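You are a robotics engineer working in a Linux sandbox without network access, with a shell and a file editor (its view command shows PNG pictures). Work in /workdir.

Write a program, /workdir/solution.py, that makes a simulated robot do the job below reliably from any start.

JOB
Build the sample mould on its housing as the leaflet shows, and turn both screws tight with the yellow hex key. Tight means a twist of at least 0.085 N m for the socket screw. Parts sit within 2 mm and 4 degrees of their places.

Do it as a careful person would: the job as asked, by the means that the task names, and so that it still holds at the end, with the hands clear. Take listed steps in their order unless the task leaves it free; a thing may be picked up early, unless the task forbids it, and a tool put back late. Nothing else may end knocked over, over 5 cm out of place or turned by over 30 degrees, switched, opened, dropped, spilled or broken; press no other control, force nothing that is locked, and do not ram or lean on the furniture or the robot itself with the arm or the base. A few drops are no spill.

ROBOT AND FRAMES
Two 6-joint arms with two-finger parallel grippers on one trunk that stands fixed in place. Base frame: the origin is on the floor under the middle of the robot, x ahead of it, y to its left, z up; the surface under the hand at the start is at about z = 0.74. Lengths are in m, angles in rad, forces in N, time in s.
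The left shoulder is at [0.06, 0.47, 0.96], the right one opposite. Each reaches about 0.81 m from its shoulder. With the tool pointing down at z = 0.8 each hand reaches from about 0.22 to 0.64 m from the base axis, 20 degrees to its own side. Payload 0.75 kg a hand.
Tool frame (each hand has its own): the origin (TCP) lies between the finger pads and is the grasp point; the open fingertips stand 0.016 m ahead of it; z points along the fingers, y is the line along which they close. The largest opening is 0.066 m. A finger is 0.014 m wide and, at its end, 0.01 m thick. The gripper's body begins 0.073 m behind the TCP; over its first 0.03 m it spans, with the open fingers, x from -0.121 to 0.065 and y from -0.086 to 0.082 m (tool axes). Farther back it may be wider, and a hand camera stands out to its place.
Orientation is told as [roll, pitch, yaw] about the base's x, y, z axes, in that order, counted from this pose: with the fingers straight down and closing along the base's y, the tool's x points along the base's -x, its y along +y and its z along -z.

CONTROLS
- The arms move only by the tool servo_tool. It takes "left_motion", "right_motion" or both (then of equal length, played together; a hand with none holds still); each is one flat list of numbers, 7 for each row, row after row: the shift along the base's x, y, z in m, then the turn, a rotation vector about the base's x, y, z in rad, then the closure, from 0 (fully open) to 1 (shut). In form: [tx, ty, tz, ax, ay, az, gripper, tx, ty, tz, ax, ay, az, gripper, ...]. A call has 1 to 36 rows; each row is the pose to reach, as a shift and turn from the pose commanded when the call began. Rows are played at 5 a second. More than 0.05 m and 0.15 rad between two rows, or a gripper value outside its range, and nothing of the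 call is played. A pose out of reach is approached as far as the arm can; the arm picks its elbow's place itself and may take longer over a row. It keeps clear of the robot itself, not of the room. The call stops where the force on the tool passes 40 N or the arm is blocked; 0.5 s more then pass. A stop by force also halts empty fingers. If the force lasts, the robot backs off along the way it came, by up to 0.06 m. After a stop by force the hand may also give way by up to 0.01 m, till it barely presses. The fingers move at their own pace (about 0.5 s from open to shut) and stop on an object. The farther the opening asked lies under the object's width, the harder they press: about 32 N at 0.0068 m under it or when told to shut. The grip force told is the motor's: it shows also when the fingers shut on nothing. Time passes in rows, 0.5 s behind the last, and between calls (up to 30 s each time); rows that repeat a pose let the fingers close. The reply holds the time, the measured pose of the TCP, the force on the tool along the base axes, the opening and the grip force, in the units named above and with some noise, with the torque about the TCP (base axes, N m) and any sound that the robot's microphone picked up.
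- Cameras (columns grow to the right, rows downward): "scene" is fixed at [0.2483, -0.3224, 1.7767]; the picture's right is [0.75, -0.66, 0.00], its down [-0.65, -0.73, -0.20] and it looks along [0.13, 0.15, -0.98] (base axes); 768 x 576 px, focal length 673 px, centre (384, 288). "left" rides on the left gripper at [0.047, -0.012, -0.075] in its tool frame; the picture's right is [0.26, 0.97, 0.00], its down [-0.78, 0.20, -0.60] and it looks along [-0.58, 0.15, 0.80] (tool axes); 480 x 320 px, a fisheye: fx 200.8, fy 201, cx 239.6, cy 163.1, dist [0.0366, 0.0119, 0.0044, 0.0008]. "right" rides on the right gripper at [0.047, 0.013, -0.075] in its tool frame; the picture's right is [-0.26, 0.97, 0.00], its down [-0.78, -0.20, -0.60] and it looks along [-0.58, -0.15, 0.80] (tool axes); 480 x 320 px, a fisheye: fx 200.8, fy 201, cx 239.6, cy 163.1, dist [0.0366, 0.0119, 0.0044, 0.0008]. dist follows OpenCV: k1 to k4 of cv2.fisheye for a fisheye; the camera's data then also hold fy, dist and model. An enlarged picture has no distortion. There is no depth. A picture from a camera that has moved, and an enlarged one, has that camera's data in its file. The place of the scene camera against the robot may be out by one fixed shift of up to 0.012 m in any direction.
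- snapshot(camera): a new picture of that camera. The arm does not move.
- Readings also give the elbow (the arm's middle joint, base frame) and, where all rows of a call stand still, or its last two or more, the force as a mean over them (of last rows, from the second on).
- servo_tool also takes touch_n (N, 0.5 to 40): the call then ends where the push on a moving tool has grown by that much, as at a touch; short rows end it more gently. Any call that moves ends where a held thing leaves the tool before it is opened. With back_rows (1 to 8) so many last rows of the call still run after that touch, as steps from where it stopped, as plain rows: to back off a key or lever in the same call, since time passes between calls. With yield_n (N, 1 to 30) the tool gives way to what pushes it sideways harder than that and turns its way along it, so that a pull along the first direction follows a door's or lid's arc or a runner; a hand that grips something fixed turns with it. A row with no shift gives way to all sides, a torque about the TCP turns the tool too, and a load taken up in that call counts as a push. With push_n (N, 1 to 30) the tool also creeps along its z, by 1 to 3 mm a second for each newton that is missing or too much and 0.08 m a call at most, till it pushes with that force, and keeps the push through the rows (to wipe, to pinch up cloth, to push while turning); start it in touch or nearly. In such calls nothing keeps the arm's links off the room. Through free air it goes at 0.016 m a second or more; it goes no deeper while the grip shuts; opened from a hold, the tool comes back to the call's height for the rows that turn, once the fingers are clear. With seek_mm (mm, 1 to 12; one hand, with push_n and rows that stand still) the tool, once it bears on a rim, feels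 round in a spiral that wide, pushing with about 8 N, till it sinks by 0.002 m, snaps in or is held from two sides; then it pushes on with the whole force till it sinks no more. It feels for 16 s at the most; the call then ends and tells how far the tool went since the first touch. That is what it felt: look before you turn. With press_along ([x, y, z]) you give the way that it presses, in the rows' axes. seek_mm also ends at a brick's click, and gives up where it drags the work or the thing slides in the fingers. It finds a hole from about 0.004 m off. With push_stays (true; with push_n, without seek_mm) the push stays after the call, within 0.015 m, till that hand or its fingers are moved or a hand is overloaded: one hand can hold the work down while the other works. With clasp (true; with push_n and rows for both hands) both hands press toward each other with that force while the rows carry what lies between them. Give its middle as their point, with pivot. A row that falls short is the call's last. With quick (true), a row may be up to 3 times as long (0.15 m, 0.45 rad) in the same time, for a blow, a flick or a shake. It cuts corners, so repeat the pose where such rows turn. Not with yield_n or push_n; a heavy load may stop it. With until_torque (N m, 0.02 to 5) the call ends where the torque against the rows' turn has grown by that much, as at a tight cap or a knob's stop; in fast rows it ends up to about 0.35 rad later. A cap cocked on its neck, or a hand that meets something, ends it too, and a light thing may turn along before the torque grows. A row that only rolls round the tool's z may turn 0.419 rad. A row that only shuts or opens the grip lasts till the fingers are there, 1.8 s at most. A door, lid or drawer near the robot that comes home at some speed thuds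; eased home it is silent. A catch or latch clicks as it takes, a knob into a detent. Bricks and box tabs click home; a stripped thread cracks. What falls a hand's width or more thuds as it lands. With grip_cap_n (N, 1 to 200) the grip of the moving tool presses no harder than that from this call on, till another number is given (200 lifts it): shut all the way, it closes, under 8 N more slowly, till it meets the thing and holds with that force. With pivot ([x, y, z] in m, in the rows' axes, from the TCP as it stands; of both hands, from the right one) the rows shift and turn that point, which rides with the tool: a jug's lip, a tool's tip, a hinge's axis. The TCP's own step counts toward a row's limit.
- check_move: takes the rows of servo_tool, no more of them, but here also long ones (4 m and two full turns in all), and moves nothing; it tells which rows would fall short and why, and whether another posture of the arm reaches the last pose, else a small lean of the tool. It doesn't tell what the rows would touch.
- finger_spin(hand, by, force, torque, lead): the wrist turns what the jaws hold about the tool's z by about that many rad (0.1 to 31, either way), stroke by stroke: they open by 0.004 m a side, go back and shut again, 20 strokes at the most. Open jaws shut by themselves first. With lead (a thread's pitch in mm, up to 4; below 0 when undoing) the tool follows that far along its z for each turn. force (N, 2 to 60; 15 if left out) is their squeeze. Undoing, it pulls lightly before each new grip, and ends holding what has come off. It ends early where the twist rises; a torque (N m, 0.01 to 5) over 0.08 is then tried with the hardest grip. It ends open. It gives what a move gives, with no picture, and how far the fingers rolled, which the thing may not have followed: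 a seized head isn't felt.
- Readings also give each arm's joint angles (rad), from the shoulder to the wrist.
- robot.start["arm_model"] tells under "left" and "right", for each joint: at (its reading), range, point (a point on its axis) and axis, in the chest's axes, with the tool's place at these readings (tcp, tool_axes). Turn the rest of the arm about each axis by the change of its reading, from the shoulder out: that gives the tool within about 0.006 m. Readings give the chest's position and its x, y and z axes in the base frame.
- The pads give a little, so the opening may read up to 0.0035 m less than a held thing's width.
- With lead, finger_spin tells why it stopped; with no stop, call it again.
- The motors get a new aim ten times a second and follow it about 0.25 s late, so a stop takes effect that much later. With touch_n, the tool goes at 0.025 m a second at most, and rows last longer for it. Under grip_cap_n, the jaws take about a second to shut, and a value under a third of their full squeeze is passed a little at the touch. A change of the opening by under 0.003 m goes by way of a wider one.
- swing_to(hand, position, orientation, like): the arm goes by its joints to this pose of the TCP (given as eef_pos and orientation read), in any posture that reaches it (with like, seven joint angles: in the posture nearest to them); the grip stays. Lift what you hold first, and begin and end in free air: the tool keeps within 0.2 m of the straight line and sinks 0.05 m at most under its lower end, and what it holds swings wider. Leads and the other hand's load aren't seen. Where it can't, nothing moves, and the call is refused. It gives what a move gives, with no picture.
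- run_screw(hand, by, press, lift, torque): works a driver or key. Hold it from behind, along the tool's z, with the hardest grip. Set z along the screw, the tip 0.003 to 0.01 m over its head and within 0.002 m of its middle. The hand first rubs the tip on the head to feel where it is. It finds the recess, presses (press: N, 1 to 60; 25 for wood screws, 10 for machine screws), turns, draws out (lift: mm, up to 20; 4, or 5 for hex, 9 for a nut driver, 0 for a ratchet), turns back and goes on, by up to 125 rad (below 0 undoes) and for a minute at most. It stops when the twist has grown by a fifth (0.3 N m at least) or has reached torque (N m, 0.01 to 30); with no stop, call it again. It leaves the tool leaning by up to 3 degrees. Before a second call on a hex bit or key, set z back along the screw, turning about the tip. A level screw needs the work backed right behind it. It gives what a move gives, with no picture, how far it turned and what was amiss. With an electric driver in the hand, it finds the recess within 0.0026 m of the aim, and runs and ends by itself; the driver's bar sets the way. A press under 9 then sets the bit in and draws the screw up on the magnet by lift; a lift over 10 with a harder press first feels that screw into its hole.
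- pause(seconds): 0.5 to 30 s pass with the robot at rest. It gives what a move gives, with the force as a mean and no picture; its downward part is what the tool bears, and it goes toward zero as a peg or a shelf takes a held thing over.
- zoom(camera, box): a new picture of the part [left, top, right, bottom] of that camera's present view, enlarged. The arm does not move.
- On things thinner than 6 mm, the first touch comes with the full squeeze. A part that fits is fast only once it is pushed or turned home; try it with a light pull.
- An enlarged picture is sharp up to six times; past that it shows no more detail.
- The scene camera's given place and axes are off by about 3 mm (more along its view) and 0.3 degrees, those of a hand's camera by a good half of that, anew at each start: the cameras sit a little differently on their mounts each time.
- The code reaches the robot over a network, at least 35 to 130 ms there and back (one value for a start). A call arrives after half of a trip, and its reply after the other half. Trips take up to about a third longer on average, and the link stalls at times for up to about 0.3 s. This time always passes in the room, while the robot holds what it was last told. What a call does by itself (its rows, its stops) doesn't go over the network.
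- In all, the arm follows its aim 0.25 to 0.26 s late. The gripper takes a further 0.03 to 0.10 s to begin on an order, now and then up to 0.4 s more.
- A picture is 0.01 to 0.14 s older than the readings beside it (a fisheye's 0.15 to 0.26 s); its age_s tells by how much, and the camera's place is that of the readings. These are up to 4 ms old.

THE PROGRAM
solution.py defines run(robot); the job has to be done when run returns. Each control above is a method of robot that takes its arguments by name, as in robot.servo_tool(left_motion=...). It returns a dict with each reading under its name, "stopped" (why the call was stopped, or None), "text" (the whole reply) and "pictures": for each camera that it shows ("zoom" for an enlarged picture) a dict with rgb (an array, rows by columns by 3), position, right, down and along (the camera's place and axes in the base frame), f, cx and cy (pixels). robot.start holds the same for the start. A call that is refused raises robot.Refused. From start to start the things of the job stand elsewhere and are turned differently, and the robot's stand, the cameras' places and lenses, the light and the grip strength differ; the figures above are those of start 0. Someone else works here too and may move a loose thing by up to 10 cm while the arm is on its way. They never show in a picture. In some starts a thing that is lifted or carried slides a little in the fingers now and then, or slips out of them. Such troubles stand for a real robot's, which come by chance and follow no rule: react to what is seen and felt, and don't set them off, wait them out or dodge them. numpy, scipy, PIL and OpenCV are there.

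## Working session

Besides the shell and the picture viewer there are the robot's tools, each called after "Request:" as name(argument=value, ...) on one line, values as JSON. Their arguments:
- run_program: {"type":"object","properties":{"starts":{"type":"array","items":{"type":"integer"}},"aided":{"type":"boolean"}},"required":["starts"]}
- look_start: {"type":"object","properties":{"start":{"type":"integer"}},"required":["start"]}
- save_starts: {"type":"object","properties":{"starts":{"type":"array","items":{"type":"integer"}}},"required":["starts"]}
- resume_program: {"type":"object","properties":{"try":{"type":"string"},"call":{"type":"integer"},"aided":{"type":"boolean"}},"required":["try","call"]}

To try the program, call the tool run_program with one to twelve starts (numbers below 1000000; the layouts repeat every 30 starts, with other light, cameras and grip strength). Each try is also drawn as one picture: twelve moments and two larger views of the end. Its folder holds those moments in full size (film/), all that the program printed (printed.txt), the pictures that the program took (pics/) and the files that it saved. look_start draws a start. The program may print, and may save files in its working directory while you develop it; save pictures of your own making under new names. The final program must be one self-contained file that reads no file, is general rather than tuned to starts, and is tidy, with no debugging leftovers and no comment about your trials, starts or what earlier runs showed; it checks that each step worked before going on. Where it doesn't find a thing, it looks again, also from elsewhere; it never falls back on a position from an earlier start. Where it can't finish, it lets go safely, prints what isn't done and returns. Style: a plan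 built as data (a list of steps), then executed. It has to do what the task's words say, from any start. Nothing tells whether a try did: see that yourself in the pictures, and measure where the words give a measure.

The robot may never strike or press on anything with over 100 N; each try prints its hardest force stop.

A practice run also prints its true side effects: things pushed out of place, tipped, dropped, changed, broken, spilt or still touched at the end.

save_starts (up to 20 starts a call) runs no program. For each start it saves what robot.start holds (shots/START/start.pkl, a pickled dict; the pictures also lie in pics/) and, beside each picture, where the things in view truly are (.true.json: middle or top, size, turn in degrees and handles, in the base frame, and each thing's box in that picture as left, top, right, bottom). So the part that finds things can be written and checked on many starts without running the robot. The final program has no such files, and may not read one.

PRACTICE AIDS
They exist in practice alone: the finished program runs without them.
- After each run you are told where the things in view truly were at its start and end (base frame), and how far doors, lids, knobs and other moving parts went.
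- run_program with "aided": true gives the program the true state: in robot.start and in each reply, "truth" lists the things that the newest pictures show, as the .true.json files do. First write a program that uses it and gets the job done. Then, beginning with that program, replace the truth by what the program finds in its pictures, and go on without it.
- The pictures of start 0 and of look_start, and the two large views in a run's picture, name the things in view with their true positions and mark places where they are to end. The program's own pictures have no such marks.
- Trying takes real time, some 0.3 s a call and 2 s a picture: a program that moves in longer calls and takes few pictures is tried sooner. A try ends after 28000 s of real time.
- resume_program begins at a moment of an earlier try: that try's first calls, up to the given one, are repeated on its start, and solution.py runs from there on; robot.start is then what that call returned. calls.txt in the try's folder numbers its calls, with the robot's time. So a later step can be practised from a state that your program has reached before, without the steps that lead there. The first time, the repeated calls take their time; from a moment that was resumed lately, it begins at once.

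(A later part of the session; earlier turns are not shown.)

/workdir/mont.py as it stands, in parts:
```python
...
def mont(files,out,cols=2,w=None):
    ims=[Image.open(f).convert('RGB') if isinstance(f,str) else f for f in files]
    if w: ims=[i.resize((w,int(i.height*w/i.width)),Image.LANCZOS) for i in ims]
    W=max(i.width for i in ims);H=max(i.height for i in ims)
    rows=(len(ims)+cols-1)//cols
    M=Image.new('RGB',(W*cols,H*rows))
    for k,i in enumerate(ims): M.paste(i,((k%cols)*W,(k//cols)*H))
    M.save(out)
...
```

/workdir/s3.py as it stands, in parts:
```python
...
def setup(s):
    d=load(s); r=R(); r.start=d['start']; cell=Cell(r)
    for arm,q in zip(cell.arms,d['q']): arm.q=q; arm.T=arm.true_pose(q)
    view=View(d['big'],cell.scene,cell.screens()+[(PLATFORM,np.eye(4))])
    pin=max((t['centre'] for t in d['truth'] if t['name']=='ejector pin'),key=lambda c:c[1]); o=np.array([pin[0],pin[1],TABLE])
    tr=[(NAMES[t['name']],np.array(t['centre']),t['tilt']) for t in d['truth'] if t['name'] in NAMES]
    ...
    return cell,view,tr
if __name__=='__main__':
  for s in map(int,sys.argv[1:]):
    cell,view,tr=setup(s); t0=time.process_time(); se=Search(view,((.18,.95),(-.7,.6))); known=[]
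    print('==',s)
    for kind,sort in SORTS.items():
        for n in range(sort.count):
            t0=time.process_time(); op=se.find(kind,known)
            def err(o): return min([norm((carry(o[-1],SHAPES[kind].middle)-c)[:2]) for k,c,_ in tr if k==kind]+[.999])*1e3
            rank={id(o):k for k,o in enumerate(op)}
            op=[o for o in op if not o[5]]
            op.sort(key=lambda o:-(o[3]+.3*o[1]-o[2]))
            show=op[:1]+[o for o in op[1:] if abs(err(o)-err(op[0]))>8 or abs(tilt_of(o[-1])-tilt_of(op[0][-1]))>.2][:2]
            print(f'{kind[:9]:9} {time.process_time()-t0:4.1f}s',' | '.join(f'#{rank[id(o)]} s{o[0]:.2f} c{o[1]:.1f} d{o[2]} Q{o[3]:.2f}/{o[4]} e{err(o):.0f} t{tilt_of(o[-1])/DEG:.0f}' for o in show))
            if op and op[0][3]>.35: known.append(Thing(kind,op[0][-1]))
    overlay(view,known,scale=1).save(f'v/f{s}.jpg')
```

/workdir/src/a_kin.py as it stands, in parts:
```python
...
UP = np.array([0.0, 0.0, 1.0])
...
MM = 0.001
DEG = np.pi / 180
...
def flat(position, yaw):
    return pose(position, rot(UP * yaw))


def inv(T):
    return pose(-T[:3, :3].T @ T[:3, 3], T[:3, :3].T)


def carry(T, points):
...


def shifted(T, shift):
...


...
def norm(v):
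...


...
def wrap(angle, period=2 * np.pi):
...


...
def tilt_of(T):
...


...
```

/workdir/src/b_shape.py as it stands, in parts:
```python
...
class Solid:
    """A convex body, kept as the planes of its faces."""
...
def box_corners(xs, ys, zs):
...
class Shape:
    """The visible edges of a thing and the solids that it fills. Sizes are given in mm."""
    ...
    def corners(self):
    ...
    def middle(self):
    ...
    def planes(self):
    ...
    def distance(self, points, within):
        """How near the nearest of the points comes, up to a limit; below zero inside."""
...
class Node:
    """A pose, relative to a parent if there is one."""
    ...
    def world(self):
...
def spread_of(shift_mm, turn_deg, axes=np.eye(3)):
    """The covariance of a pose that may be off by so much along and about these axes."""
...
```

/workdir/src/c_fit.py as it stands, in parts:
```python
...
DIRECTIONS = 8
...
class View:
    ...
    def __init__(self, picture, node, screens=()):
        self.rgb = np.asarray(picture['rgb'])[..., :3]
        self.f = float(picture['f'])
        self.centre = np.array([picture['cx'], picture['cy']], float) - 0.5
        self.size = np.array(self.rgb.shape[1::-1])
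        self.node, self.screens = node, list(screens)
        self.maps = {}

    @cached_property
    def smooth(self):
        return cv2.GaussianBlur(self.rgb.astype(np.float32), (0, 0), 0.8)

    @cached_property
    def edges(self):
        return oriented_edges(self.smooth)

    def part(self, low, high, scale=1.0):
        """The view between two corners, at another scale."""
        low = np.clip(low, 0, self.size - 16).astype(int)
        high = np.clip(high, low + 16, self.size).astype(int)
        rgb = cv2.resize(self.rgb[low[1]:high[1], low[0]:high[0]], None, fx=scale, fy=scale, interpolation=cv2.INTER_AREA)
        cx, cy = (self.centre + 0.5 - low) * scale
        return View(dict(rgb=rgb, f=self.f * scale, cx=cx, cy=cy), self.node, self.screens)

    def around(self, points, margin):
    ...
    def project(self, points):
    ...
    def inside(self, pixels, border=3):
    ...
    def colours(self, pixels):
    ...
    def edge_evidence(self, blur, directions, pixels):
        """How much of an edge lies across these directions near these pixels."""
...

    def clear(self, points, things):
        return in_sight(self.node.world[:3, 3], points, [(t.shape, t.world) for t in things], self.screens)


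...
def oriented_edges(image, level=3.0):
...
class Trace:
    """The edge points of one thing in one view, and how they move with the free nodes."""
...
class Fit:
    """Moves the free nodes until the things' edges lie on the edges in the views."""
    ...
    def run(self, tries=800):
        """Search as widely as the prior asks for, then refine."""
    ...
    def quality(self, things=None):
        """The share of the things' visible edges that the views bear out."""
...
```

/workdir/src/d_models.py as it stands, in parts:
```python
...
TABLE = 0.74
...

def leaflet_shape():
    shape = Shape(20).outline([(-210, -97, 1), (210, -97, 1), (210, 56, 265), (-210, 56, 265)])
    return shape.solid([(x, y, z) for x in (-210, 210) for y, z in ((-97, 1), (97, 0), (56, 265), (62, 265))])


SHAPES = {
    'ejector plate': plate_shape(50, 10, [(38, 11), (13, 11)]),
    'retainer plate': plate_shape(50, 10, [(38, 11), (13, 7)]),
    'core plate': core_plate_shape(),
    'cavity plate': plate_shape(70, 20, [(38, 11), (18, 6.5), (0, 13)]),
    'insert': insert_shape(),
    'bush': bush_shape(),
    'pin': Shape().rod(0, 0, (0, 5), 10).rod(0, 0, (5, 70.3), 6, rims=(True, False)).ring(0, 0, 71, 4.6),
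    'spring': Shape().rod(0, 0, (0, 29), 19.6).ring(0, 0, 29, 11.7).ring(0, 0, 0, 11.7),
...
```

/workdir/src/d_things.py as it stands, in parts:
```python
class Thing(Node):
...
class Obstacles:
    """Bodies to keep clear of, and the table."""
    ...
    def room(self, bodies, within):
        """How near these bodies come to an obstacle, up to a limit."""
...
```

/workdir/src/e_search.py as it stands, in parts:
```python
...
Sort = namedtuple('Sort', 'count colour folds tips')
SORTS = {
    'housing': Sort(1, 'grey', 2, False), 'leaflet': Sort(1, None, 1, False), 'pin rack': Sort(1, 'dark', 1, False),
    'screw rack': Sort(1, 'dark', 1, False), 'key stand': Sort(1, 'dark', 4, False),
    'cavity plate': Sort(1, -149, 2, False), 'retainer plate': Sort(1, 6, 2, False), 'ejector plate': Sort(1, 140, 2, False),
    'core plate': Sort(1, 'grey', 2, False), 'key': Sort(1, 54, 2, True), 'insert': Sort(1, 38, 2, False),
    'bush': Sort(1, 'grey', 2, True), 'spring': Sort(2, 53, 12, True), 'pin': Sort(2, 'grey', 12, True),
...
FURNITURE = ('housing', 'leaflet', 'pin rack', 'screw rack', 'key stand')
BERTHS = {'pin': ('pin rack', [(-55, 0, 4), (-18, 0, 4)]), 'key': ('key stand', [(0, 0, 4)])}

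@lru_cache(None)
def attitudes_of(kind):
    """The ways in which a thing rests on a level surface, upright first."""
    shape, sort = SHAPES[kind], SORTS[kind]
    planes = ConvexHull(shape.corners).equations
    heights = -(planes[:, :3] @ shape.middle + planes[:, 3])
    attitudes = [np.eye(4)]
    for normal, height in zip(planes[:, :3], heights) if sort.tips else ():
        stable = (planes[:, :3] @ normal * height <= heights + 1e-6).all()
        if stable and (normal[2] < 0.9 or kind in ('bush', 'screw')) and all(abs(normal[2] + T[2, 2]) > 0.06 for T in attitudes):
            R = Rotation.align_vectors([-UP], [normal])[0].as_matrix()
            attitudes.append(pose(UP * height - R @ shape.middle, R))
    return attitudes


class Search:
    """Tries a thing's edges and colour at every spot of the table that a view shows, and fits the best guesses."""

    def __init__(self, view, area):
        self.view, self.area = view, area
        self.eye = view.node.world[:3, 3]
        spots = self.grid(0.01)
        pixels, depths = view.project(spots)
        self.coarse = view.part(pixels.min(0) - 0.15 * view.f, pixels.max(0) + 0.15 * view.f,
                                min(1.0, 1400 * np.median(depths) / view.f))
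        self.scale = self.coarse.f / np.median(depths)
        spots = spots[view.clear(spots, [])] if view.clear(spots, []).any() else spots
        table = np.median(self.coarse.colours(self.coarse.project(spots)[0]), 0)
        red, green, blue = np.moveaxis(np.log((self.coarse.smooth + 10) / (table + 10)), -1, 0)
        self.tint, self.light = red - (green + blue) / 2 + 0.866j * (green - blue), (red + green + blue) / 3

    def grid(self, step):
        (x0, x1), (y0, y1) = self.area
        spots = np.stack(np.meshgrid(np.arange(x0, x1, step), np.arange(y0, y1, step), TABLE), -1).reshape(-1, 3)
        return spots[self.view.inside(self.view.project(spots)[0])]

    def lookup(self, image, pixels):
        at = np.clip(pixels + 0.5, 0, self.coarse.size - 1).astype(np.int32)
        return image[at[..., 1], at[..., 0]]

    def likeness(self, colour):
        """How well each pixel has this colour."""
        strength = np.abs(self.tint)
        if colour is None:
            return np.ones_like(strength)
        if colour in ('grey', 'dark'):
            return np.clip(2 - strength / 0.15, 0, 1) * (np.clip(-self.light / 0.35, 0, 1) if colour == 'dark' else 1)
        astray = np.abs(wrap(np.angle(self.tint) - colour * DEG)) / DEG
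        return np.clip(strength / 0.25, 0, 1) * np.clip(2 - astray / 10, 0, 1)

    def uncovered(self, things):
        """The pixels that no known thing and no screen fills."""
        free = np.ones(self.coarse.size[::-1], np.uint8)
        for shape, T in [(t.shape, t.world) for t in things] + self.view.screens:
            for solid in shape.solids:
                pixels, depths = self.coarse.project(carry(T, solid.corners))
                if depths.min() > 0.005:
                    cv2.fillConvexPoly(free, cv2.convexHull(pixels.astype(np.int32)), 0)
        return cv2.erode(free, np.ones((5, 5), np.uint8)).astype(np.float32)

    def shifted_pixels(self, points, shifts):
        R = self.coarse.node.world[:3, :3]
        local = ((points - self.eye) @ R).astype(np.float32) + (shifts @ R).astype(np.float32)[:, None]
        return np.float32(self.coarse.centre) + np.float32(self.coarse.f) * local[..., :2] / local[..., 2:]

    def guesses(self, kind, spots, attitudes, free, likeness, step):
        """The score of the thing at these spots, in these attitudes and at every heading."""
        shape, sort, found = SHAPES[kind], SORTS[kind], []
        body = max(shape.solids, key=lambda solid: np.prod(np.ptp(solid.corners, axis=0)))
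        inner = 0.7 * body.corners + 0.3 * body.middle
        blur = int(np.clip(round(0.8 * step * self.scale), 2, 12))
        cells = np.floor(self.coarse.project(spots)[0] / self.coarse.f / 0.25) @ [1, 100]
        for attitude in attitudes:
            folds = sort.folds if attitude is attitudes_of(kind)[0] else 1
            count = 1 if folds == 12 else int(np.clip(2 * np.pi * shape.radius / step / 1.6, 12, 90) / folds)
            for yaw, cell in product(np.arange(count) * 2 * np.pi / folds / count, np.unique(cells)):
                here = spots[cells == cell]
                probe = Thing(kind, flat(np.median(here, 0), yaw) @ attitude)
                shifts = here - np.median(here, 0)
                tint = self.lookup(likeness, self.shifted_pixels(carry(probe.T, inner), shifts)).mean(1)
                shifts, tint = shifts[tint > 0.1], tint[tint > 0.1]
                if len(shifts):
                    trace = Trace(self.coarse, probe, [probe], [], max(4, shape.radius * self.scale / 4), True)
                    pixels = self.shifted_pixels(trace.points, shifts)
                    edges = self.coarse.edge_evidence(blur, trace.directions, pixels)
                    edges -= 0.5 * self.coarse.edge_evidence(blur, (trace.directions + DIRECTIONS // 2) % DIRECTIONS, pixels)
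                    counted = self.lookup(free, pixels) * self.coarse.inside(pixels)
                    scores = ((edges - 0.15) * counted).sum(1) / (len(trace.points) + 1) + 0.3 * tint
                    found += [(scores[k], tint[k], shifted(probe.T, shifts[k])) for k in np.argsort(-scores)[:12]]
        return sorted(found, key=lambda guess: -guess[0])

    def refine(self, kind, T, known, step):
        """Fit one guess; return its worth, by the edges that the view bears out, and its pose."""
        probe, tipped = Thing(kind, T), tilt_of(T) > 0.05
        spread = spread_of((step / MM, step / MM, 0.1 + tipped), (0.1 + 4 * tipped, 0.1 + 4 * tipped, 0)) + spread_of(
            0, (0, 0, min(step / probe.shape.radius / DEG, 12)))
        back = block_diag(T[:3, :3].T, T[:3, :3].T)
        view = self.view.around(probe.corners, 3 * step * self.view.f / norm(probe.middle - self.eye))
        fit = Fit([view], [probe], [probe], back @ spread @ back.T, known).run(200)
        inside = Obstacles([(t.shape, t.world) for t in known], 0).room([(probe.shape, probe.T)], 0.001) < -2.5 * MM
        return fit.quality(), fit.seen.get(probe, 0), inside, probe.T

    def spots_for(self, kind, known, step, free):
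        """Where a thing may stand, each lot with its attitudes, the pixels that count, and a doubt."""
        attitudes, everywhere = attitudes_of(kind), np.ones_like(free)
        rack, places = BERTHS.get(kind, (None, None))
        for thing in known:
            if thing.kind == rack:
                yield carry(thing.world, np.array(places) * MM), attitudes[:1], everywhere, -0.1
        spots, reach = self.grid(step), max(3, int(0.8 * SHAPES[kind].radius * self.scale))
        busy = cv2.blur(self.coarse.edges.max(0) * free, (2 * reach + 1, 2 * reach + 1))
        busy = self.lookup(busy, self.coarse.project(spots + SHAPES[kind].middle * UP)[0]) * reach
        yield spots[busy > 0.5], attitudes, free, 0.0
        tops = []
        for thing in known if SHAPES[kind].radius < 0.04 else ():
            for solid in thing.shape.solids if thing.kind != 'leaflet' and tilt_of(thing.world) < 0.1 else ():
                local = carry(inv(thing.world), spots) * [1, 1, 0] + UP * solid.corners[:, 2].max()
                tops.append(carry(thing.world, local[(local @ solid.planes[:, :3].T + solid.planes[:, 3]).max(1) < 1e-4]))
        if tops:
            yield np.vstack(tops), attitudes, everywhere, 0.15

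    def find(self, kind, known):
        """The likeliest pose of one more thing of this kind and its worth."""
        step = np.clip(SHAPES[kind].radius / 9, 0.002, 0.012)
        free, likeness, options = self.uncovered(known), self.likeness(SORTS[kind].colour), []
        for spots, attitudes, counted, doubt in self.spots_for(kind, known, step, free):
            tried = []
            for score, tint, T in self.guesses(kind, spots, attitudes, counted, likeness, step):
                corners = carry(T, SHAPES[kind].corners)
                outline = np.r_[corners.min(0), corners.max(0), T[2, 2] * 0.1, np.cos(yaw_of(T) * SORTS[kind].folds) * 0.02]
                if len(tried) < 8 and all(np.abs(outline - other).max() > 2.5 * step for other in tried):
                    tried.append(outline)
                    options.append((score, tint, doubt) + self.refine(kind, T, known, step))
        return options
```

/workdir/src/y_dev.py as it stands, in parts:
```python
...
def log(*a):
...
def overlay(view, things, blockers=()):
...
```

View /workdir/v/a.png

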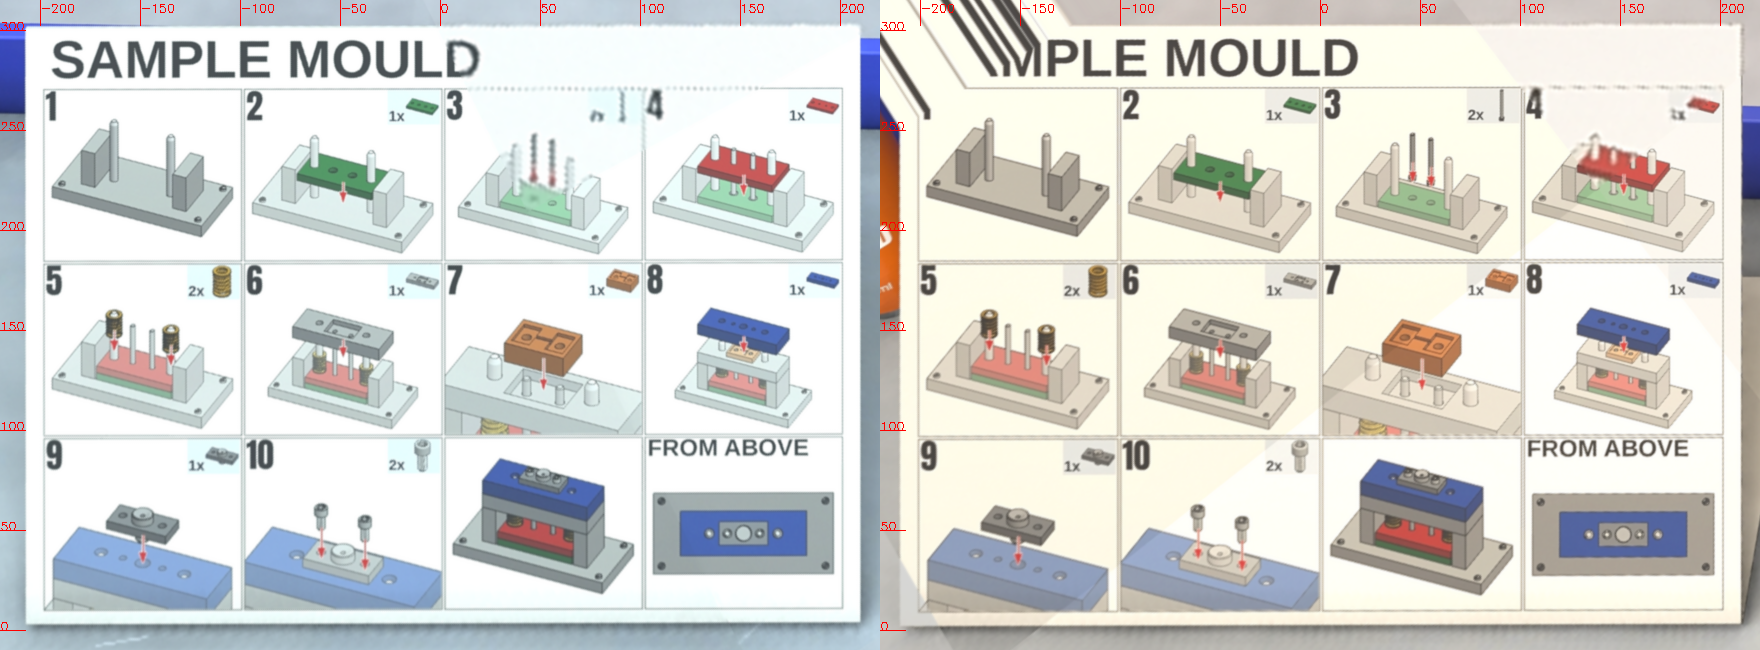

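```bash
cd /workdir && python3 - <<'E'
p='src/d_models.py'; s=open(p).read()
a=s.index('def leaflet_shape'); b=s.index('SHAPES = {')
s=s[:a]+'''def leaflet_shape():
    def on_page(across, up):
        return across, -97 + 0.5 * up, 1 + 0.866 * up

    shape = Shape(20).outline([on_page(-208.5, 3), on_page(208.5, 3), on_page(208.5, 302), on_page(-208.5, 302)])
    for across in (-199.5, -100, 0, 100, 199.5):
        shape.outline([on_page(across, 10), on_page(across, 271)], closed=False)
    for up in (10, 97, 184, 271):
        shape.outline([on_page(-199.5, up), on_page(199.5, up)], closed=False)
    return shape.solid([corner for x in (-210, 210) for corner in (on_page(x, 0), on_page(x, 305), (x, 97, 0))])


'''+s[b:]
open(p,'w').write(s)
p='src/e_search.py'; s=open(p).read()
a=s.index('class Search')
s=s[:a]+'''class Search:
    """Tries a thing's edges and colour at the likely spots that a view shows, and fits the best guesses."""

    def __init__(self, view, area):
        self.view, self.area = view, area
        self.eye = view.node.world[:3, 3]
        spots = self.grid(0.01)
        pixels, depths = view.project(spots)
        self.coarse = view.part(pixels.min(0) - 0.15 * view.f, pixels.max(0) + 0.15 * view.f,
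                                min(1.0, 1400 * np.median(depths) / view.f))
        self.scale = self.coarse.f / np.median(depths)
        table = np.median(self.coarse.colours(self.coarse.project(spots[view.clear(spots, [])])[0]), 0)
        red, green, blue = np.moveaxis(np.log((self.coarse.smooth + 10) / (table + 10)), -1, 0)
        self.tint, self.light = red - (green + blue) / 2 + 0.866j * (green - blue), (red + green + blue) / 3
        self.busy = self.coarse.edges.max(0)

    def grid(self, step):
        (x0, x1), (y0, y1) = self.area
        spots = np.stack(np.meshgrid(np.arange(x0, x1, step), np.arange(y0, y1, step), TABLE), -1).reshape(-1, 3)
        return spots[self.view.inside(self.view.project(spots)[0])]

    def lookup(self, image, pixels):
        at = np.clip(pixels + 0.5, 0, self.coarse.size - 1).astype(np.int32)
        return image[at[..., 1], at[..., 0]]

    def likeness(self, colour):
        """How well each pixel has this colour."""
        strength = np.abs(self.tint)
        if isinstance(colour, str):
            shade = {'dark': -self.light / 0.35, 'white': 1 + self.light / 0.1, 'grey': 1}[colour]
            return np.clip(2 - strength / 0.15, 0, 1) * np.clip(shade, 0, 1)
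        astray = np.abs(wrap(np.angle(self.tint) - colour * DEG)) / DEG
        return np.clip(strength / 0.25, 0, 1) * np.clip(2 - astray / 10, 0, 1)

    def cover(self, bodies, grown):
        """The pixels that these bodies fill, grown by so many metres."""
        filled = np.zeros(self.coarse.size[::-1], np.uint8)
        for shape, T in bodies:
            for solid in shape.solids:
                pixels, depths = self.coarse.project(carry(T, solid.corners))
                if depths.min() > 0.005:
                    outline = cv2.convexHull(pixels.astype(np.int32))
                    cv2.fillConvexPoly(filled, outline, 1)
                    cv2.polylines(filled, [outline], True, 1, max(1, int(2 * grown * self.scale)))
        return filled

    def shifted_pixels(self, points, shifts):
        R = self.coarse.node.world[:3, :3]
        local = ((points - self.eye) @ R).astype(np.float32) + (shifts @ R).astype(np.float32)[:, None]
        return np.float32(self.coarse.centre) + np.float32(self.coarse.f) * local[..., :2] / local[..., 2:]

    def promising(self, kind, spots, evidence):
        """The spots at which this evidence gathers to about the thing's size."""
        reach = 2 * int(0.8 * SHAPES[kind].radius * self.scale) + 1
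        blob = cv2.blur(evidence, (reach, reach)) - 0.8 * cv2.blur(evidence, (2 * reach + 1, 2 * reach + 1))
        blob = self.lookup(blob, self.coarse.project(spots + SHAPES[kind].middle * UP)[0])
        best = np.argsort(-blob)[:1500]
        return spots[best[blob[best] > 0.15 * blob.max(initial=0)]]

    def lots(self, kind, known, step, free, likeness):
        """Where a thing may stand: each lot of spots with its attitudes, the pixels that count, and a doubt."""
        attitudes, everywhere = attitudes_of(kind), np.ones_like(free)
        rack, places = BERTHS.get(kind, (None, None))
        for thing in known:
            if thing.kind == rack:
                yield carry(thing.world, np.array(places) * MM), attitudes[:1], everywhere, -0.2
        spots, evidence = self.grid(step), likeness * (self.busy if SORTS[kind].colour in ('grey', 'white') else 1)
        yield self.promising(kind, spots, evidence * free), attitudes, free, 0.0
        tops = [np.zeros((0, 3))]
        for thing in known if kind not in FURNITURE and SHAPES[kind].radius < 0.04 else ():
            for solid in thing.shape.solids if thing.kind != 'leaflet' and tilt_of(thing.world) < 0.1 else ():
                local = carry(inv(thing.world), spots) * [1, 1, 0] + UP * solid.corners[:, 2].max()
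                local = local[np.linalg.norm((local - solid.middle)[:, :2], axis=1) < solid.radius]
                tops.append(carry(thing.world, local[(local @ solid.planes[:, :3].T + solid.planes[:, 3]).max(1) < 1e-4]))
        yield self.promising(kind, np.vstack(tops), evidence), attitudes, everywhere, 0.15

    def guesses(self, kind, spots, attitudes, counted, likeness, step):
        """The thing at these spots, in these attitudes and at every heading; the likeliest first."""
        shape, found = SHAPES[kind], []
        blur = int(np.clip(round(0.7 * step * self.scale), 2, 12))
        cells = np.floor((self.coarse.project(spots)[0] - self.coarse.centre) / self.coarse.f / 0.3) @ [1, 100]
        for attitude in attitudes:
            folds = SORTS[kind].folds if abs(attitude[2, 2]) > 0.99 else 1
            count = 1 if folds == 12 else int(np.clip(np.pi * shape.radius / step, 12, 90) / folds)
            for yaw, cell in product(np.arange(count) * 2 * np.pi / folds / count, np.unique(cells)):
                here = spots[cells == cell]
                probe = Thing(kind, flat(np.median(here, 0), yaw) @ attitude)
                shifts = here - np.median(here, 0)
                trace = Trace(self.coarse, probe, [probe], [], max(4, shape.radius * self.scale / 5), whole=True)
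                pixels = self.shifted_pixels(trace.points, shifts)
                edges = self.coarse.straight_evidence(blur, trace.directions, pixels)
                weights = self.lookup(counted, pixels) * self.coarse.inside(pixels)
                tint = self.lookup(likeness, self.shifted_pixels(carry(probe.T, shape.inner), shifts)).mean(1)
                scores = ((edges - 0.1) * weights).sum(1) / (len(trace.points) + 1) + 0.3 * tint
                found += [(scores[k], shifted(probe.T, shifts[k])) for k in np.argsort(-scores)[:12]]
        return [T for _, T in sorted(found, key=lambda guess: -guess[0])]

    def appraise(self, probe, known, step, free, likeness):
        """Fit one guess. Its worth grows with its edges and its colour, and falls with clutter round it."""
        tipped, back = tilt_of(probe.T) > 0.05, probe.T[:3, :3].T
        spread = spread_of((step / MM, step / MM, 0.1 + tipped), (0.1 + 4 * tipped, 0.1 + 4 * tipped,
                                                                 min(step / probe.shape.radius / DEG, 12)), back)
        view = self.view.around(probe.corners, 3 * step * self.view.f / norm(probe.middle - self.eye))
        if probe.kind == 'leaflet':
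            view = self.coarse
        fit = Fit([view], [probe], [probe], spread, known).run(200)
        body = [(probe.shape, probe.T)]
        if Obstacles([(t.shape, t.world) for t in known], 0).room(body, MM) < -2.5 * MM and probe.kind not in BERTHS:
            return -1.0
        seen, whole = Trace(view, probe, [probe] + known, [], 3), Trace(view, probe, [probe], [], 3, whole=True)
        edges = view.straight_evidence(1, seen.directions, seen.pixels).sum()
        edges /= np.sqrt((len(seen.pixels) + 10) * (len(whole.pixels) + 10))
        halo = (self.cover(body, 0.007) > self.cover(body, 0.002)) & (free > 0)
        clutter = self.busy[halo].sum() / (halo.sum() + 50)
        tint = self.lookup(likeness, self.coarse.project(carry(probe.T, probe.shape.inner))[0]).mean()
        probe.info = f'E{edges:.2f} h{clutter:.2f} c{tint:.1f} Q{fit.quality():.2f}'
        return edges + 0.3 * (tint - 1) - clutter + 0.5 * fit.quality()

    def find(self, kind, known):
        """The likeliest further thing of this kind, and its worth."""
        step = np.clip(SHAPES[kind].radius / 7, 0.002, 0.012)
        free = 1 - self.cover([(t.shape, t.world) for t in known] + self.view.screens, 0.002)
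        likeness, options = self.likeness(SORTS[kind].colour), []
        for spots, attitudes, counted, doubt in self.lots(kind, known, step, free, likeness):
            tried = []
            for T in self.guesses(kind, spots, attitudes, counted, likeness, step):
                probe = Thing(kind, T)
                outline = np.r_[probe.corners.min(0), probe.corners.max(0), 0.1 * T[2, 2], probe.shape.radius * T[:2, 2]]
                if all(np.abs(outline - other).max() > 2 * step for other in tried):
                    tried.append(outline)
                    options.append((self.appraise(probe, known, step, free, likeness) - doubt, probe))
                    probe.rank = len(tried)
                if len(tried) >= 5 + 2 * len(attitudes):
                    break
        return options
'''
s=s.replace("Sort(1, None, 1, False)","Sort(1, 'white', 1, False)")
open(p,'w').write(s)
p='src/b_shape.py'; s=open(p).read()
s=s.replace('''    @cached_property
    def skeleton(self):''','''    @cached_property
    def inner(self):
        """Points inside the largest solid."""
        solid = max(self.solids, key=lambda solid: np.prod(np.ptp(solid.corners, axis=0)))
        return 0.7 * solid.corners + 0.3 * solid.middle

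    @cached_property
    def skeleton(self):''')
open(p,'w').write(s)
p='src/c_fit.py'; s=open(p).read()
s=s.replace('''    def clear(self, points''','''    def straight_evidence(self, blur, directions, pixels):
        """The same, less for edges that run the other way."""
        crossed = (directions + DIRECTIONS // 2) % DIRECTIONS
        return self.edge_evidence(blur, directions, pixels) - 0.5 * self.edge_evidence(blur, crossed, pixels)

    def clear(self, points''')
open(p,'w').write(s)
p='s3.py'; s=open(p).read()
a=s.index("if __name__")
s=s[:a]+'''if __name__=='__main__':
  full='-v' in sys.argv
  for s in map(int,[a for a in sys.argv[1:] if a[0]!='-']):
    cell,view,tr=setup(s); t00=time.process_time(); se=Search(view,((.25,.95),(-.5,.45))); known=[]; out=[]
    for kind,sort in SORTS.items():
        if kind=='pin rack': se.area=known[0].middle[:2,None]+[[-.29,.25],[-.52,.52]]
        for n in range(sort.count):
            t0=time.process_time(); op=se.find(kind,known)
            def err(o): return min([norm((o[1].middle-c)[:2]) for k,c,_ in tr if k==kind]+[.999])*1e3
            op=sorted((o for o in op if o[0]>-.9),key=lambda o:-o[0])
            show=op[:1]+[o for o in op[1:] if (norm(o[1].middle-op[0][1].middle)>.006 or abs(tilt_of(o[1].T)-tilt_of(op[0][1].T))>.2) and (err(o)>9 or abs(tilt_of(o[1].T)-tilt_of(op[0][1].T))>.2)][:1]
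            bad=not op or (err(op[0])>9 and kind!='leaflet') or op[0][0]<.6 or (len(show)>1 and op[0][0]-show[1][0]<.15)
            if full or bad: print(s,f'{kind[:9]:9} {time.process_time()-t0:4.1f}s',' | '.join(f'#{o[1].rank} W{o[0]:.2f} {o[1].info} e{err(o):.0f} t{tilt_of(o[1].T)/DEG:.0f}' for o in show))
            if op and op[0][0]>.5: known.append(op[0][1]); out.append(f'{op[0][0]:.2f}'[1:] if op[0][0]<1 else f'{op[0][0]:.1f}')
            else: out.append('--')
    print(s,f'{time.process_time()-t00:.0f}s',' '.join(out),flush=True)
    overlay(view,known,scale=1).save(f'v/f{s}.jpg')
'''
open(p,'w').write(s)
E
OMP_NUM_THREADS=1 python3 s3.py 34 -v > /tmp/a.txt & OMP_NUM_THREADS=1 python3 s3.py 163 -v; wait; cat /tmp/a.txt
```

```text
163 housing    4.1s #1 W0.68 E0.77 h0.41 c1.0 Q0.65 e3 t0 | #2 W-0.09 E0.16 h0.40 c1.0 Q0.30 e437 t0
163 leaflet    4.2s #4 W0.93 E0.86 h0.13 c0.5 Q0.71 e999 t0 | #7 W0.21 E0.39 h0.34 c0.9 Q0.40 e999 t0
163 pin rack   2.3s #5 W0.70 E0.76 h0.44 c1.0 Q0.76 e5 t0 | #4 W0.33 E0.46 h0.40 c1.0 Q0.54 e16 t0
163 screw rac  2.0s #2 W0.71 E0.78 h0.41 c1.0 Q0.68 e5 t0 | #7 W0.43 E0.35 h0.10 c1.0 Q0.35 e101 t0
163 key stand  0.9s #1 W0.32 E0.52 h0.36 c0.6 Q0.55 e5 t0 | #2 W0.29 E0.23 h0.06 c1.0 Q0.23 e204 t0
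163 cavity pl  1.5s #3 W0.95 E0.91 h0.35 c1.0 Q0.78 e5 t1 | #7 W-0.11 E0.15 h0.21 c0.5 Q0.20 e62 t0
163 retainer   0.8s #1 W0.89 E0.88 h0.37 c1.0 Q0.75 e6 t0 | #6 W0.01 E0.24 h0.27 c0.8 Q0.23 e20 t0
163 ejector p  0.8s #4 W0.76 E0.76 h0.38 c1.0 Q0.75 e7 t0 | #7 W-0.03 E0.18 h0.24 c0.7 Q0.23 e18 t0
163 core plat  2.0s #4 W0.89 E0.85 h0.37 c1.0 Q0.82 e4 t0 | #6 W0.29 E0.23 h0.10 c1.0 Q0.31 e591 t0
163 key        2.2s #4 W0.57 E0.58 h0.19 c1.0 Q0.37 e5 t0 | #3 W0.52 E0.42 h0.12 c1.0 Q0.43 e66 t64
163 insert     1.7s #1 W0.67 E0.76 h0.38 c0.7 Q0.75 e6 t0 | #1 W0.26 E0.46 h0.09 c0.3 Q0.46 e364 t0
163 bush      16.1s #15 W0.80 E0.77 h0.34 c1.0 Q0.73 e2 t0 | #5 W0.74 E0.61 h0.04 c1.0 Q0.63 e311 t122
163 spring     2.4s #5 W1.10 E0.88 h0.01 c1.0 Q0.76 e9 t0 | #9 W0.86 E0.65 h0.00 c1.0 Q0.74 e5 t79
163 spring     2.2s #5 W1.10 E0.88 h0.01 c1.0 Q0.75 e9 t0 | #7 W0.74 E0.66 h0.25 c1.0 Q0.65 e6 t93
163 pin        3.5s #2 W0.91 E0.49 h0.12 c1.0 Q0.66 e7 t0 | #1 W0.75 E0.55 h0.09 c1.0 Q0.59 e43 t90
163 pin        3.2s #1 W1.09 E0.53 h0.02 c1.0 Q0.76 e6 t0 | #5 W0.70 E0.52 h0.02 c1.0 Q0.70 e13 t87
163 screw      3.1s #9 W0.83 E0.72 h0.21 c1.0 Q0.64 e5 t0 | #1 W0.65 E0.59 h0.00 c1.0 Q0.43 e234 t0
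163 screw      2.9s #1 W0.65 E0.59 h0.00 c1.0 Q0.43 e234 t0 | #2 W0.63 E0.57 h0.00 c1.0 Q0.42 e276 t0
163 57s .68 .93 .70 .71 -- .95 .89 .76 .89 .57 .67 .80 1.1 1.1 .91 1.1 .83 .65
34 housing    4.9s #3 W0.63 E0.78 h0.44 c1.0 Q0.60 e3 t0 | #5 W-0.18 E0.17 h0.46 c1.0 Q0.25 e256 t0
34 leaflet    4.9s #1 W0.99 E0.82 h0.12 c0.7 Q0.77 e999 t0 | #6 W0.42 E0.38 h0.12 c0.7 Q0.47 e999 t0
34 pin rack   3.1s #1 W0.45 E0.62 h0.46 c1.0 Q0.60 e1 t0 | #3 W0.28 E0.48 h0.44 c1.0 Q0.47 e421 t0
34 screw rac  2.7s #1 W0.54 E0.71 h0.48 c1.0 Q0.62 e6 t0 | #6 W0.45 E0.34 h0.10 c1.0 Q0.40 e153 t0
34 key stand  0.9s #1 W0.35 E0.44 h0.28 c1.0 Q0.38 e579 t0 | #7 W0.29 E0.43 h0.30 c1.0 Q0.32 e566 t0
34 cavity pl  1.8s #3 W0.74 E0.84 h0.43 c1.0 Q0.67 e5 t0 | #4 W0.13 E0.39 h0.32 c0.5 Q0.39 e41 t0
34 retainer   1.2s #1 W0.81 E0.90 h0.47 c1.0 Q0.76 e3 t0 | #5 W0.10 E0.40 h0.33 c0.5 Q0.36 e23 t0
34 ejector p  1.1s #3 W0.80 E0.90 h0.45 c1.0 Q0.71 e0 t0 | #2 W0.24 E0.50 h0.31 c0.5 Q0.40 e26 t0
34 core plat  2.3s #4 W0.82 E0.87 h0.41 c1.0 Q0.73 e1 t0 | #3 W0.26 E0.31 h0.22 c1.0 Q0.35 e110 t0
34 key        2.1s #7 W0.61 E0.58 h0.21 c0.5 Q0.76 e26 t73 | #5 W0.59 E0.50 h0.29 c1.0 Q0.76 e56 t63
34 insert     1.9s #1 W0.80 E0.82 h0.43 c1.0 Q0.84 e3 t0 | #3 W-0.02 E0.25 h0.25 c0.5 Q0.26 e15 t0
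34 bush      14.5s #6 W0.73 E0.75 h0.37 c1.0 Q0.71 e4 t55 | #12 W0.60 E0.55 h0.24 c1.0 Q0.58 e687 t91
34 spring     2.1s #1 W0.95 E0.87 h0.36 c1.0 Q0.89 e4 t0 | #8 W0.63 E0.62 h0.13 c0.9 Q0.65 e103 t87
34 spring     2.1s #2 W0.94 E0.87 h0.35 c1.0 Q0.85 e4 t0 | #8 W0.63 E0.62 h0.13 c0.9 Q0.65 e103 t87
34 pin        3.0s #1 W0.94 E0.73 h0.17 c1.0 Q0.77 e2 t0 | #3 W0.72 E0.66 h0.24 c1.0 Q0.60 e294 t0
34 pin        3.1s #1 W0.91 E0.69 h0.14 c1.0 Q0.72 e3 t0 | #2 W0.72 E0.66 h0.24 c1.0 Q0.60 e294 t0
34 screw      3.1s #4 W0.90 E0.87 h0.32 c1.0 Q0.68 e4 t176 | #10 W0.87 E0.73 h0.18 c1.0 Q0.62 e226 t174
34 screw      2.9s #8 W0.87 E0.73 h0.18 c1.0 Q0.62 e226 t174 | #6 W0.85 E0.73 h0.20 c1.0 Q0.64 e267 t172
34 59s .63 .99 -- .54 -- .74 .81 .80 .82 .61 .80 .73 .95 .94 .94 .91 .90 .87
```

```bash
cd /workdir && python3 - <<'E'
p='src/b_shape.py'; s=open(p).read()
s=s.replace('''    @cached_property
    def corners(self):''','''    def join(self, other, at):
        at = np.asarray(at) * MM
        self.lines += [(a + at, b + at) for a, b in other.lines]
        self.rings += [(middle + at, radius) for middle, radius in other.rings]
        self.flanks += [[(middle + at, radius) for middle, radius in flank] for flank in other.flanks]
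        self.solids += [Solid(solid.corners + at) for solid in other.solids]
        return self

    @cached_property
    def corners(self):''')
open(p,'w').write(s)
p='src/e_search.py'; s=open(p).read()
s=s.replace("'key stand': Sort(1, 'dark', 4, False)","'key stand': Sort(1, 'dark', 2, False)")
s=s.replace('''@lru_cache(None)
def attitudes_of(kind):''','''@lru_cache(None)
def laden(kind):
    """A thing's shape; a rack's with all that belongs in it."""
    shape = Shape().join(SHAPES[kind], (0, 0, 0))
    for guest, (rack, places) in BERTHS.items():
        for place in places if rack == kind else ():
            shape.join(SHAPES[guest], place)
    return shape


@lru_cache(None)
def attitudes_of(kind):''')
s=s.replace("stable = (planes[:, :3] @ normal * height <= heights + 1e-6).all()","stable = height < 0.03 and (planes[:, :3] @ normal * height <= heights + 1e-6).all()")
s=s.replace("self.busy = self.coarse.edges.max(0)","self.busy = oriented_edges(self.coarse.smooth, 10).max(0)")
s=s.replace("shape, found = SHAPES[kind], []","shape, found = laden(kind), []")
s=s.replace("probe = Thing(kind, flat(np.median(here, 0), yaw) @ attitude)","probe = Node(flat(np.median(here, 0), yaw) @ attitude, shape=shape)")
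s=s.replace("                probe = Thing(kind, T)\n","                probe = Thing(kind, T)\n                probe.shape = laden(kind)\n")
s=s.replace('''        if Obstacles([(t.shape, t.world) for t in known], 0).room(body, MM) < -2.5 * MM and probe.kind not in BERTHS:
            return -1.0
''','''        inner = carry(probe.T, probe.shape.inner)
        if any(t.shape.distance(carry(inv(t.world), inner), MM) < -0.5 * MM for t in known
               if t.kind != BERTHS.get(probe.kind, [None])[0]):
            return -1.0
''')
s=s.replace("self.coarse.project(carry(probe.T, probe.shape.inner))[0]","self.coarse.project(inner)[0]")
s=s.replace("halo = (self.cover(body, 0.007) > self.cover(body, 0.002)) & (free > 0)","halo = (self.cover(body, 0.008) > self.cover(body, 0.003)) & (free > 0)")
s=s.replace("options.append((self.appraise(probe, known, step, free, likeness) - doubt, probe))","worth = self.appraise(probe, known, step, counted if doubt > 0 else free, likeness)\n                    options.append((worth - doubt - 0.06 * tilt_of(T), probe))")
s=s.replace("edges + 0.3 * (tint - 1) - clutter","edges + 0.3 * (tint - 1) - 1.5 * clutter")
s=s.replace("step = np.clip(SHAPES[kind].radius / 7, 0.002, 0.012)","step = np.clip(laden(kind).radius / 7, 0.002, 0.012)")
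open(p,'w').write(s)
p='s3.py'; s=open(p).read()
s=s.replace("def err(o): return min([norm((o[1].middle-c)[:2])","off=0 if not known else known[0].middle-[c for k,c,_ in tr if k=='housing'][0]\n            for o in op: o[1].shape=SHAPES[kind]\n            def err(o): return min([norm((o[1].middle-c-off)[:2])")
s=s.replace("err(o)>9","err(o)>5").replace("err(op[0])>9 and kind!='leaflet'","err(op[0])>5 and kind not in('housing','leaflet')").replace("op[0][0]<.6","op[0][0]<.8").replace("op[0][0]>.5","op[0][0]>.6")
open(p,'w').write(s)
E
OMP_NUM_THREADS=1 python3 s3.py 34 67 132 195 226 > /tmp/a.txt & OMP_NUM_THREADS=1 python3 s3.py 163 258 30 92 134; wait; cat /tmp/a.txt
```

```text
163 spring     2.6s #5 W0.91 E0.88 h0.13 c1.0 Q0.76 e6 t0 | #9 W0.57 E0.65 h0.13 c1.0 Q0.74 e2 t79
163 40s .96 1.0 1.0 .97 .83 1.2 1.1 .96 1.1 1.1 .86 .98 1.2 .91 .98 1.1 .96 .85
258 37s .99 1.0 1.0 .91 .92 1.2 1.0 1.2 1.0 1.1 1.0 .96 1.2 1.1 1.1 1.1 .91 .85
30 housing    3.1s #6 W-0.04 E0.19 h0.25 c1.0 Q0.29 e225 t0 | #4 W-0.07 E0.18 h0.27 c1.0 Q0.32 e280 t0
30 pin rack   1.8s #1 W0.16 E0.18 h0.07 c0.9 Q0.23 e87 t0 | #5 W0.13 E0.17 h0.08 c0.9 Q0.24 e112 t0
30 screw rac  1.3s #1 W0.30 E0.41 h0.12 c0.6 Q0.41 e370 t0 | #5 W0.15 E0.30 h0.14 c0.6 Q0.37 e377 t0
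30 key stand  0.9s #6 W0.26 E0.30 h0.09 c0.7 Q0.37 e571 t0 | #5 W0.22 E0.24 h0.05 c0.7 Q0.32 e461 t0
30 cavity pl  1.0s #1 W1.19 E0.89 h0.07 c1.0 Q0.81 e266 t0 | #3 W0.37 E0.42 h0.07 c0.5 Q0.44 e282 t0
30 retainer   0.7s #2 W1.24 E0.91 h0.07 c1.0 Q0.89 e263 t0 | #6 W0.11 E0.27 h0.09 c0.5 Q0.23 e249 t0
30 ejector p  1.0s #1 W0.03 E0.23 h0.05 c0.0 Q0.33 e158 t0 | #6 W0.01 E0.28 h0.07 c0.0 Q0.27 e167 t0
30 core plat  1.2s #6 W0.35 E0.30 h0.07 c1.0 Q0.32 e181 t0 | #7 W0.30 E0.21 h0.05 c1.0 Q0.33 e150 t0
30 key        1.3s #5 W0.42 E0.41 h0.05 c0.9 Q0.39 e201 t79 | #3 W0.22 E0.33 h0.09 c1.0 Q0.22 e199 t89
30 insert     1.2s #2 W0.14 E0.24 h0.02 c0.3 Q0.31 e120 t0 | #1 W0.13 E0.24 h0.03 c0.3 Q0.29 e141 t0
30 bush       6.6s #7 W0.64 E0.58 h0.13 c1.0 Q0.61 e438 t70 | #11 W0.63 E0.48 h0.05 c1.0 Q0.59 e487 t66
30 spring     1.0s #1 W1.22 E0.88 h0.06 c1.0 Q0.87 e265 t0 | #6 W0.53 E0.42 h0.05 c1.0 Q0.56 e264 t102
30 spring     0.9s #8 W1.02 E0.87 h0.06 c1.0 Q0.76 e276 t0 | #8 W0.54 E0.50 h0.09 c1.0 Q0.54 e150 t93
30 pin        1.8s #1 W0.61 E0.60 h0.13 c0.9 Q0.46 e71 t0 | #2 W0.43 E0.43 h0.12 c1.0 Q0.38 e118 t0
30 pin        1.6s #1 W0.53 E0.54 h0.15 c1.0 Q0.71 e66 t0 | #1 W0.43 E0.43 h0.12 c1.0 Q0.38 e118 t0
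30 screw      1.5s #7 W0.54 E0.42 h0.06 c1.0 Q0.44 e265 t0 | #8 W0.50 E0.51 h0.16 c1.0 Q0.47 e83 t0
30 screw      1.5s #7 W0.54 E0.42 h0.06 c1.0 Q0.44 e265 t0 | #8 W0.50 E0.51 h0.16 c1.0 Q0.47 e83 t0
30 32s -- .90 -- -- -- 1.2 1.2 -- -- -- -- .64 1.2 1.0 .61 -- -- --
92 bush       8.8s #7 W1.06 E0.89 h0.12 c1.0 Q0.71 e0 t0 | #3 W0.93 E0.84 h0.13 c1.0 Q0.63 e2 t15
92 screw      3.0s #1 W0.90 E0.72 h0.09 c1.0 Q0.62 e1 t0 | #4 W0.83 E0.80 h0.06 c1.0 Q0.54 e5 t0
92 42s .99 1.1 1.1 .95 .91 1.2 1.1 1.1 1.2 1.1 1.1 1.1 1.2 1.2 1.1 .94 1.0 .90
134 leaflet    2.8s #2 W0.97 E0.79 h0.04 c0.7 Q0.66 e999 t0 | #3 W0.83 E0.65 h0.07 c0.7 Q0.76 e999 t0
134 screw rac  1.7s #1 W0.76 E0.61 h0.13 c1.0 Q0.67 e2 t0 | #2 W0.37 E0.36 h0.15 c1.0 Q0.46 e24 t0
134 bush      10.3s #1 W1.05 E0.88 h0.11 c1.0 Q0.68 e1 t0 | #3 W0.99 E0.84 h0.11 c1.0 Q0.69 e1 t12
134 spring     1.7s #1 W1.09 E0.87 h0.14 c1.0 Q0.87 e1 t0 | #1 W1.01 E0.88 h0.06 c1.0 Q0.74 e9 t0
134 pin        2.5s #1 W0.78 E0.45 h0.11 c1.0 Q0.58 e1 t0 | #8 W0.57 E0.50 h0.13 c1.0 Q0.52 e150 t0
134 pin        2.5s #2 W0.63 E0.45 h0.19 c1.0 Q0.53 e1 t0 | #8 W0.57 E0.50 h0.13 c1.0 Q0.52 e150 t0
134 screw      3.1s #1 W0.94 E0.73 h0.05 c1.0 Q0.57 e1 t0 | #3 W0.91 E0.82 h0.02 c1.0 Q0.54 e544 t0
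134 screw      3.0s #1 W0.92 E0.72 h0.05 c1.0 Q0.56 e2 t0 | #3 W0.91 E0.82 h0.02 c1.0 Q0.54 e544 t0
134 48s .94 .97 1.0 .76 .87 1.2 1.2 1.1 1.0 1.1 1.1 1.0 1.2 1.1 .78 .63 .94 .92
34 key stand  1.0s #5 W0.77 E0.68 h0.03 c0.5 Q0.56 e4 t0 | #3 W0.35 E0.28 h0.04 c1.0 Q0.28 e502 t0
34 key        1.9s #1 W0.99 E0.55 h0.03 c1.0 Q0.55 e5 t0 | #5 W0.48 E0.34 h0.05 c1.0 Q0.61 e34 t87
34 pin        2.2s #2 W1.04 E0.49 h0.00 c1.0 Q0.70 e2 t0 | #1 W0.91 E0.66 h0.03 c1.0 Q0.60 e296 t0
34 screw      2.2s #1 W1.07 E0.85 h0.05 c1.0 Q0.57 e2 t0 | #3 W0.95 E0.87 h0.05 c1.0 Q0.68 e2 t176
34 screw      2.2s #1 W1.04 E0.81 h0.03 c1.0 Q0.58 e3 t0 | #2 W0.92 E0.84 h0.04 c1.0 Q0.65 e2 t171
34 42s .94 1.1 .96 .82 .77 1.1 1.1 1.0 1.1 .99 1.1 .94 1.2 1.2 1.2 1.0 1.1 1.0
67 bush       9.0s #12 W0.52 E0.51 h0.11 c1.0 Q0.53 e734 t90 | #14 W0.44 E0.53 h0.11 c1.0 Q0.35 e740 t96
67 38s 1.0 1.1 1.1 1.1 1.0 1.2 1.2 1.1 1.1 1.1 1.2 -- 1.2 1.2 1.1 .89 1.0 .99
132 leaflet    2.5s #7 W0.44 E0.49 h0.16 c0.9 Q0.42 e999 t0 | #5 W0.30 E0.30 h0.11 c1.0 Q0.35 e999 t0
132 screw rac  1.3s #1 W0.79 E0.76 h0.18 c1.0 Q0.61 e3 t0 | #5 W0.20 E0.43 h0.18 c0.2 Q0.53 e509 t0
132 spring     1.3s #9 W0.98 E0.86 h0.08 c1.0 Q0.77 e7 t0 | #5 W0.89 E0.78 h0.09 c1.0 Q0.69 e1 t92
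132 screw      2.3s #6 W0.94 E0.73 h0.06 c1.0 Q0.60 e3 t0 | #2 W0.92 E0.81 h0.02 c1.0 Q0.58 e308 t0
132 screw      2.3s #2 W0.92 E0.81 h0.02 c1.0 Q0.58 e308 t0 | #3 W0.90 E0.80 h0.02 c1.0 Q0.57 e307 t0
132 38s .99 -- 1.1 .79 1.0 1.2 1.2 1.2 1.2 1.2 1.1 1.1 1.2 .98 .99 .84 .94 .92
195 key        2.6s #1 W1.14 E0.67 h0.02 c1.0 Q0.60 e5 t0 | #6 W0.46 E0.36 h0.02 c1.0 Q0.40 e63 t66
195 bush      15.0s #4 W0.49 E0.59 h0.17 c1.0 Q0.50 e405 t90 | #12 W0.47 E0.44 h0.08 c1.0 Q0.48 e403 t89
195 pin        3.0s #1 W0.76 E0.45 h0.15 c1.0 Q0.66 e2 t0 | #4 W0.48 E0.44 h0.13 c1.0 Q0.46 e219 t0
195 55s .84 1.1 1.0 .87 .92 1.1 1.0 1.0 1.1 1.1 1.1 -- 1.2 .86 .95 .76 1.0 1.0
226 spring     1.6s #1 W1.05 E0.88 h0.07 c1.0 Q0.83 e8 t0 | #3 W0.80 E0.80 h0.19 c1.0 Q0.78 e1 t99
226 49s 1.1 1.1 1.1 1.1 1.0 1.2 1.2 1.1 1.2 1.1 1.1 1.1 1.2 1.1 1.1 .86 .95 .95
```

```bash
cd /workdir && cat > s4.py <<'E'
from s3 import *
ims=[]
for s,kind in ((30,'housing'),(67,'bush'),(195,'bush'),(132,'screw')):
    cell,view,tr=setup(s); se=Search(view,((.25,.95),(-.7,.45)))
    c=[c for k,c,_ in tr if k==kind][-1 if s!=132 else 0]
    if s!=30: se.area=c[:2,None]+[[-.06,.06],[-.06,.06]]
    op=se.find(kind,[]); op.sort(key=lambda o:-o[0]); o=op[0]; th=o[1]
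    print(s,c,[(round(o[0],2),o[1].rank,round(tilt_of(o[1].T)/DEG),round(1e3*norm((o[1].middle-c)[:2]))) for o in op[:6]],getattr(th,'info',''))
    v=view.around(c+box_corners((-1,1),(-1,1),(0,))*SHAPES[kind].radius*1.3,20); ims.append(overlay(v,[th]).resize((450,450)))
mont(ims,'v/a.png',4)
E
OMP_NUM_THREADS=1 python3 s4.py
```

```text
30 [ 0.55 -0.15  0.79] [(np.float64(0.13), 7, 0, 256), (np.float64(0.02), 6, 0, 435), (np.float64(-0.08), 1, 0, 393), (np.float64(-0.11), 5, 0, 417), (np.float64(-0.12), 3, 0, 401), (np.float64(-0.16), 2, 0, 329)] E0.23 h0.18 c1.0 Q0.34
67 [ 0.272 -0.633  0.753] [(np.float64(0.82), 2, 95, 6), (np.float64(0.8), 8, 95, 7), (np.float64(0.77), 1, 95, 2), (np.float64(0.77), 3, 95, 2), (np.float64(0.77), 12, 95, 2), (np.float64(0.76), 4, 85, 11)] E0.76 h0.14 c1.0 Q0.72
195 [ 0.443 -0.129  0.754] [(np.float64(1.05), 1, 26, 7), (np.float64(0.82), 3, 0, 8), (np.float64(0.68), 2, 164, 8), (np.float64(0.65), 4, 27, 14), (np.float64(0.64), 15, 168, 7), (np.float64(0.5), 8, 129, 7)] E0.87 h0.14 c1.0 Q0.84
132 [ 0.292 -0.388  0.75 ] [(np.float64(0.89), 1, 0, 7), (np.float64(0.56), 10, 83, 65), (np.float64(0.55), 2, 168, 7), (np.float64(0.5), 3, 83, 34), (np.float64(0.5), 7, 82, 11), (np.float64(0.49), 6, 82, 36)] E0.74 h0.10 c1.0 Q0.60
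```

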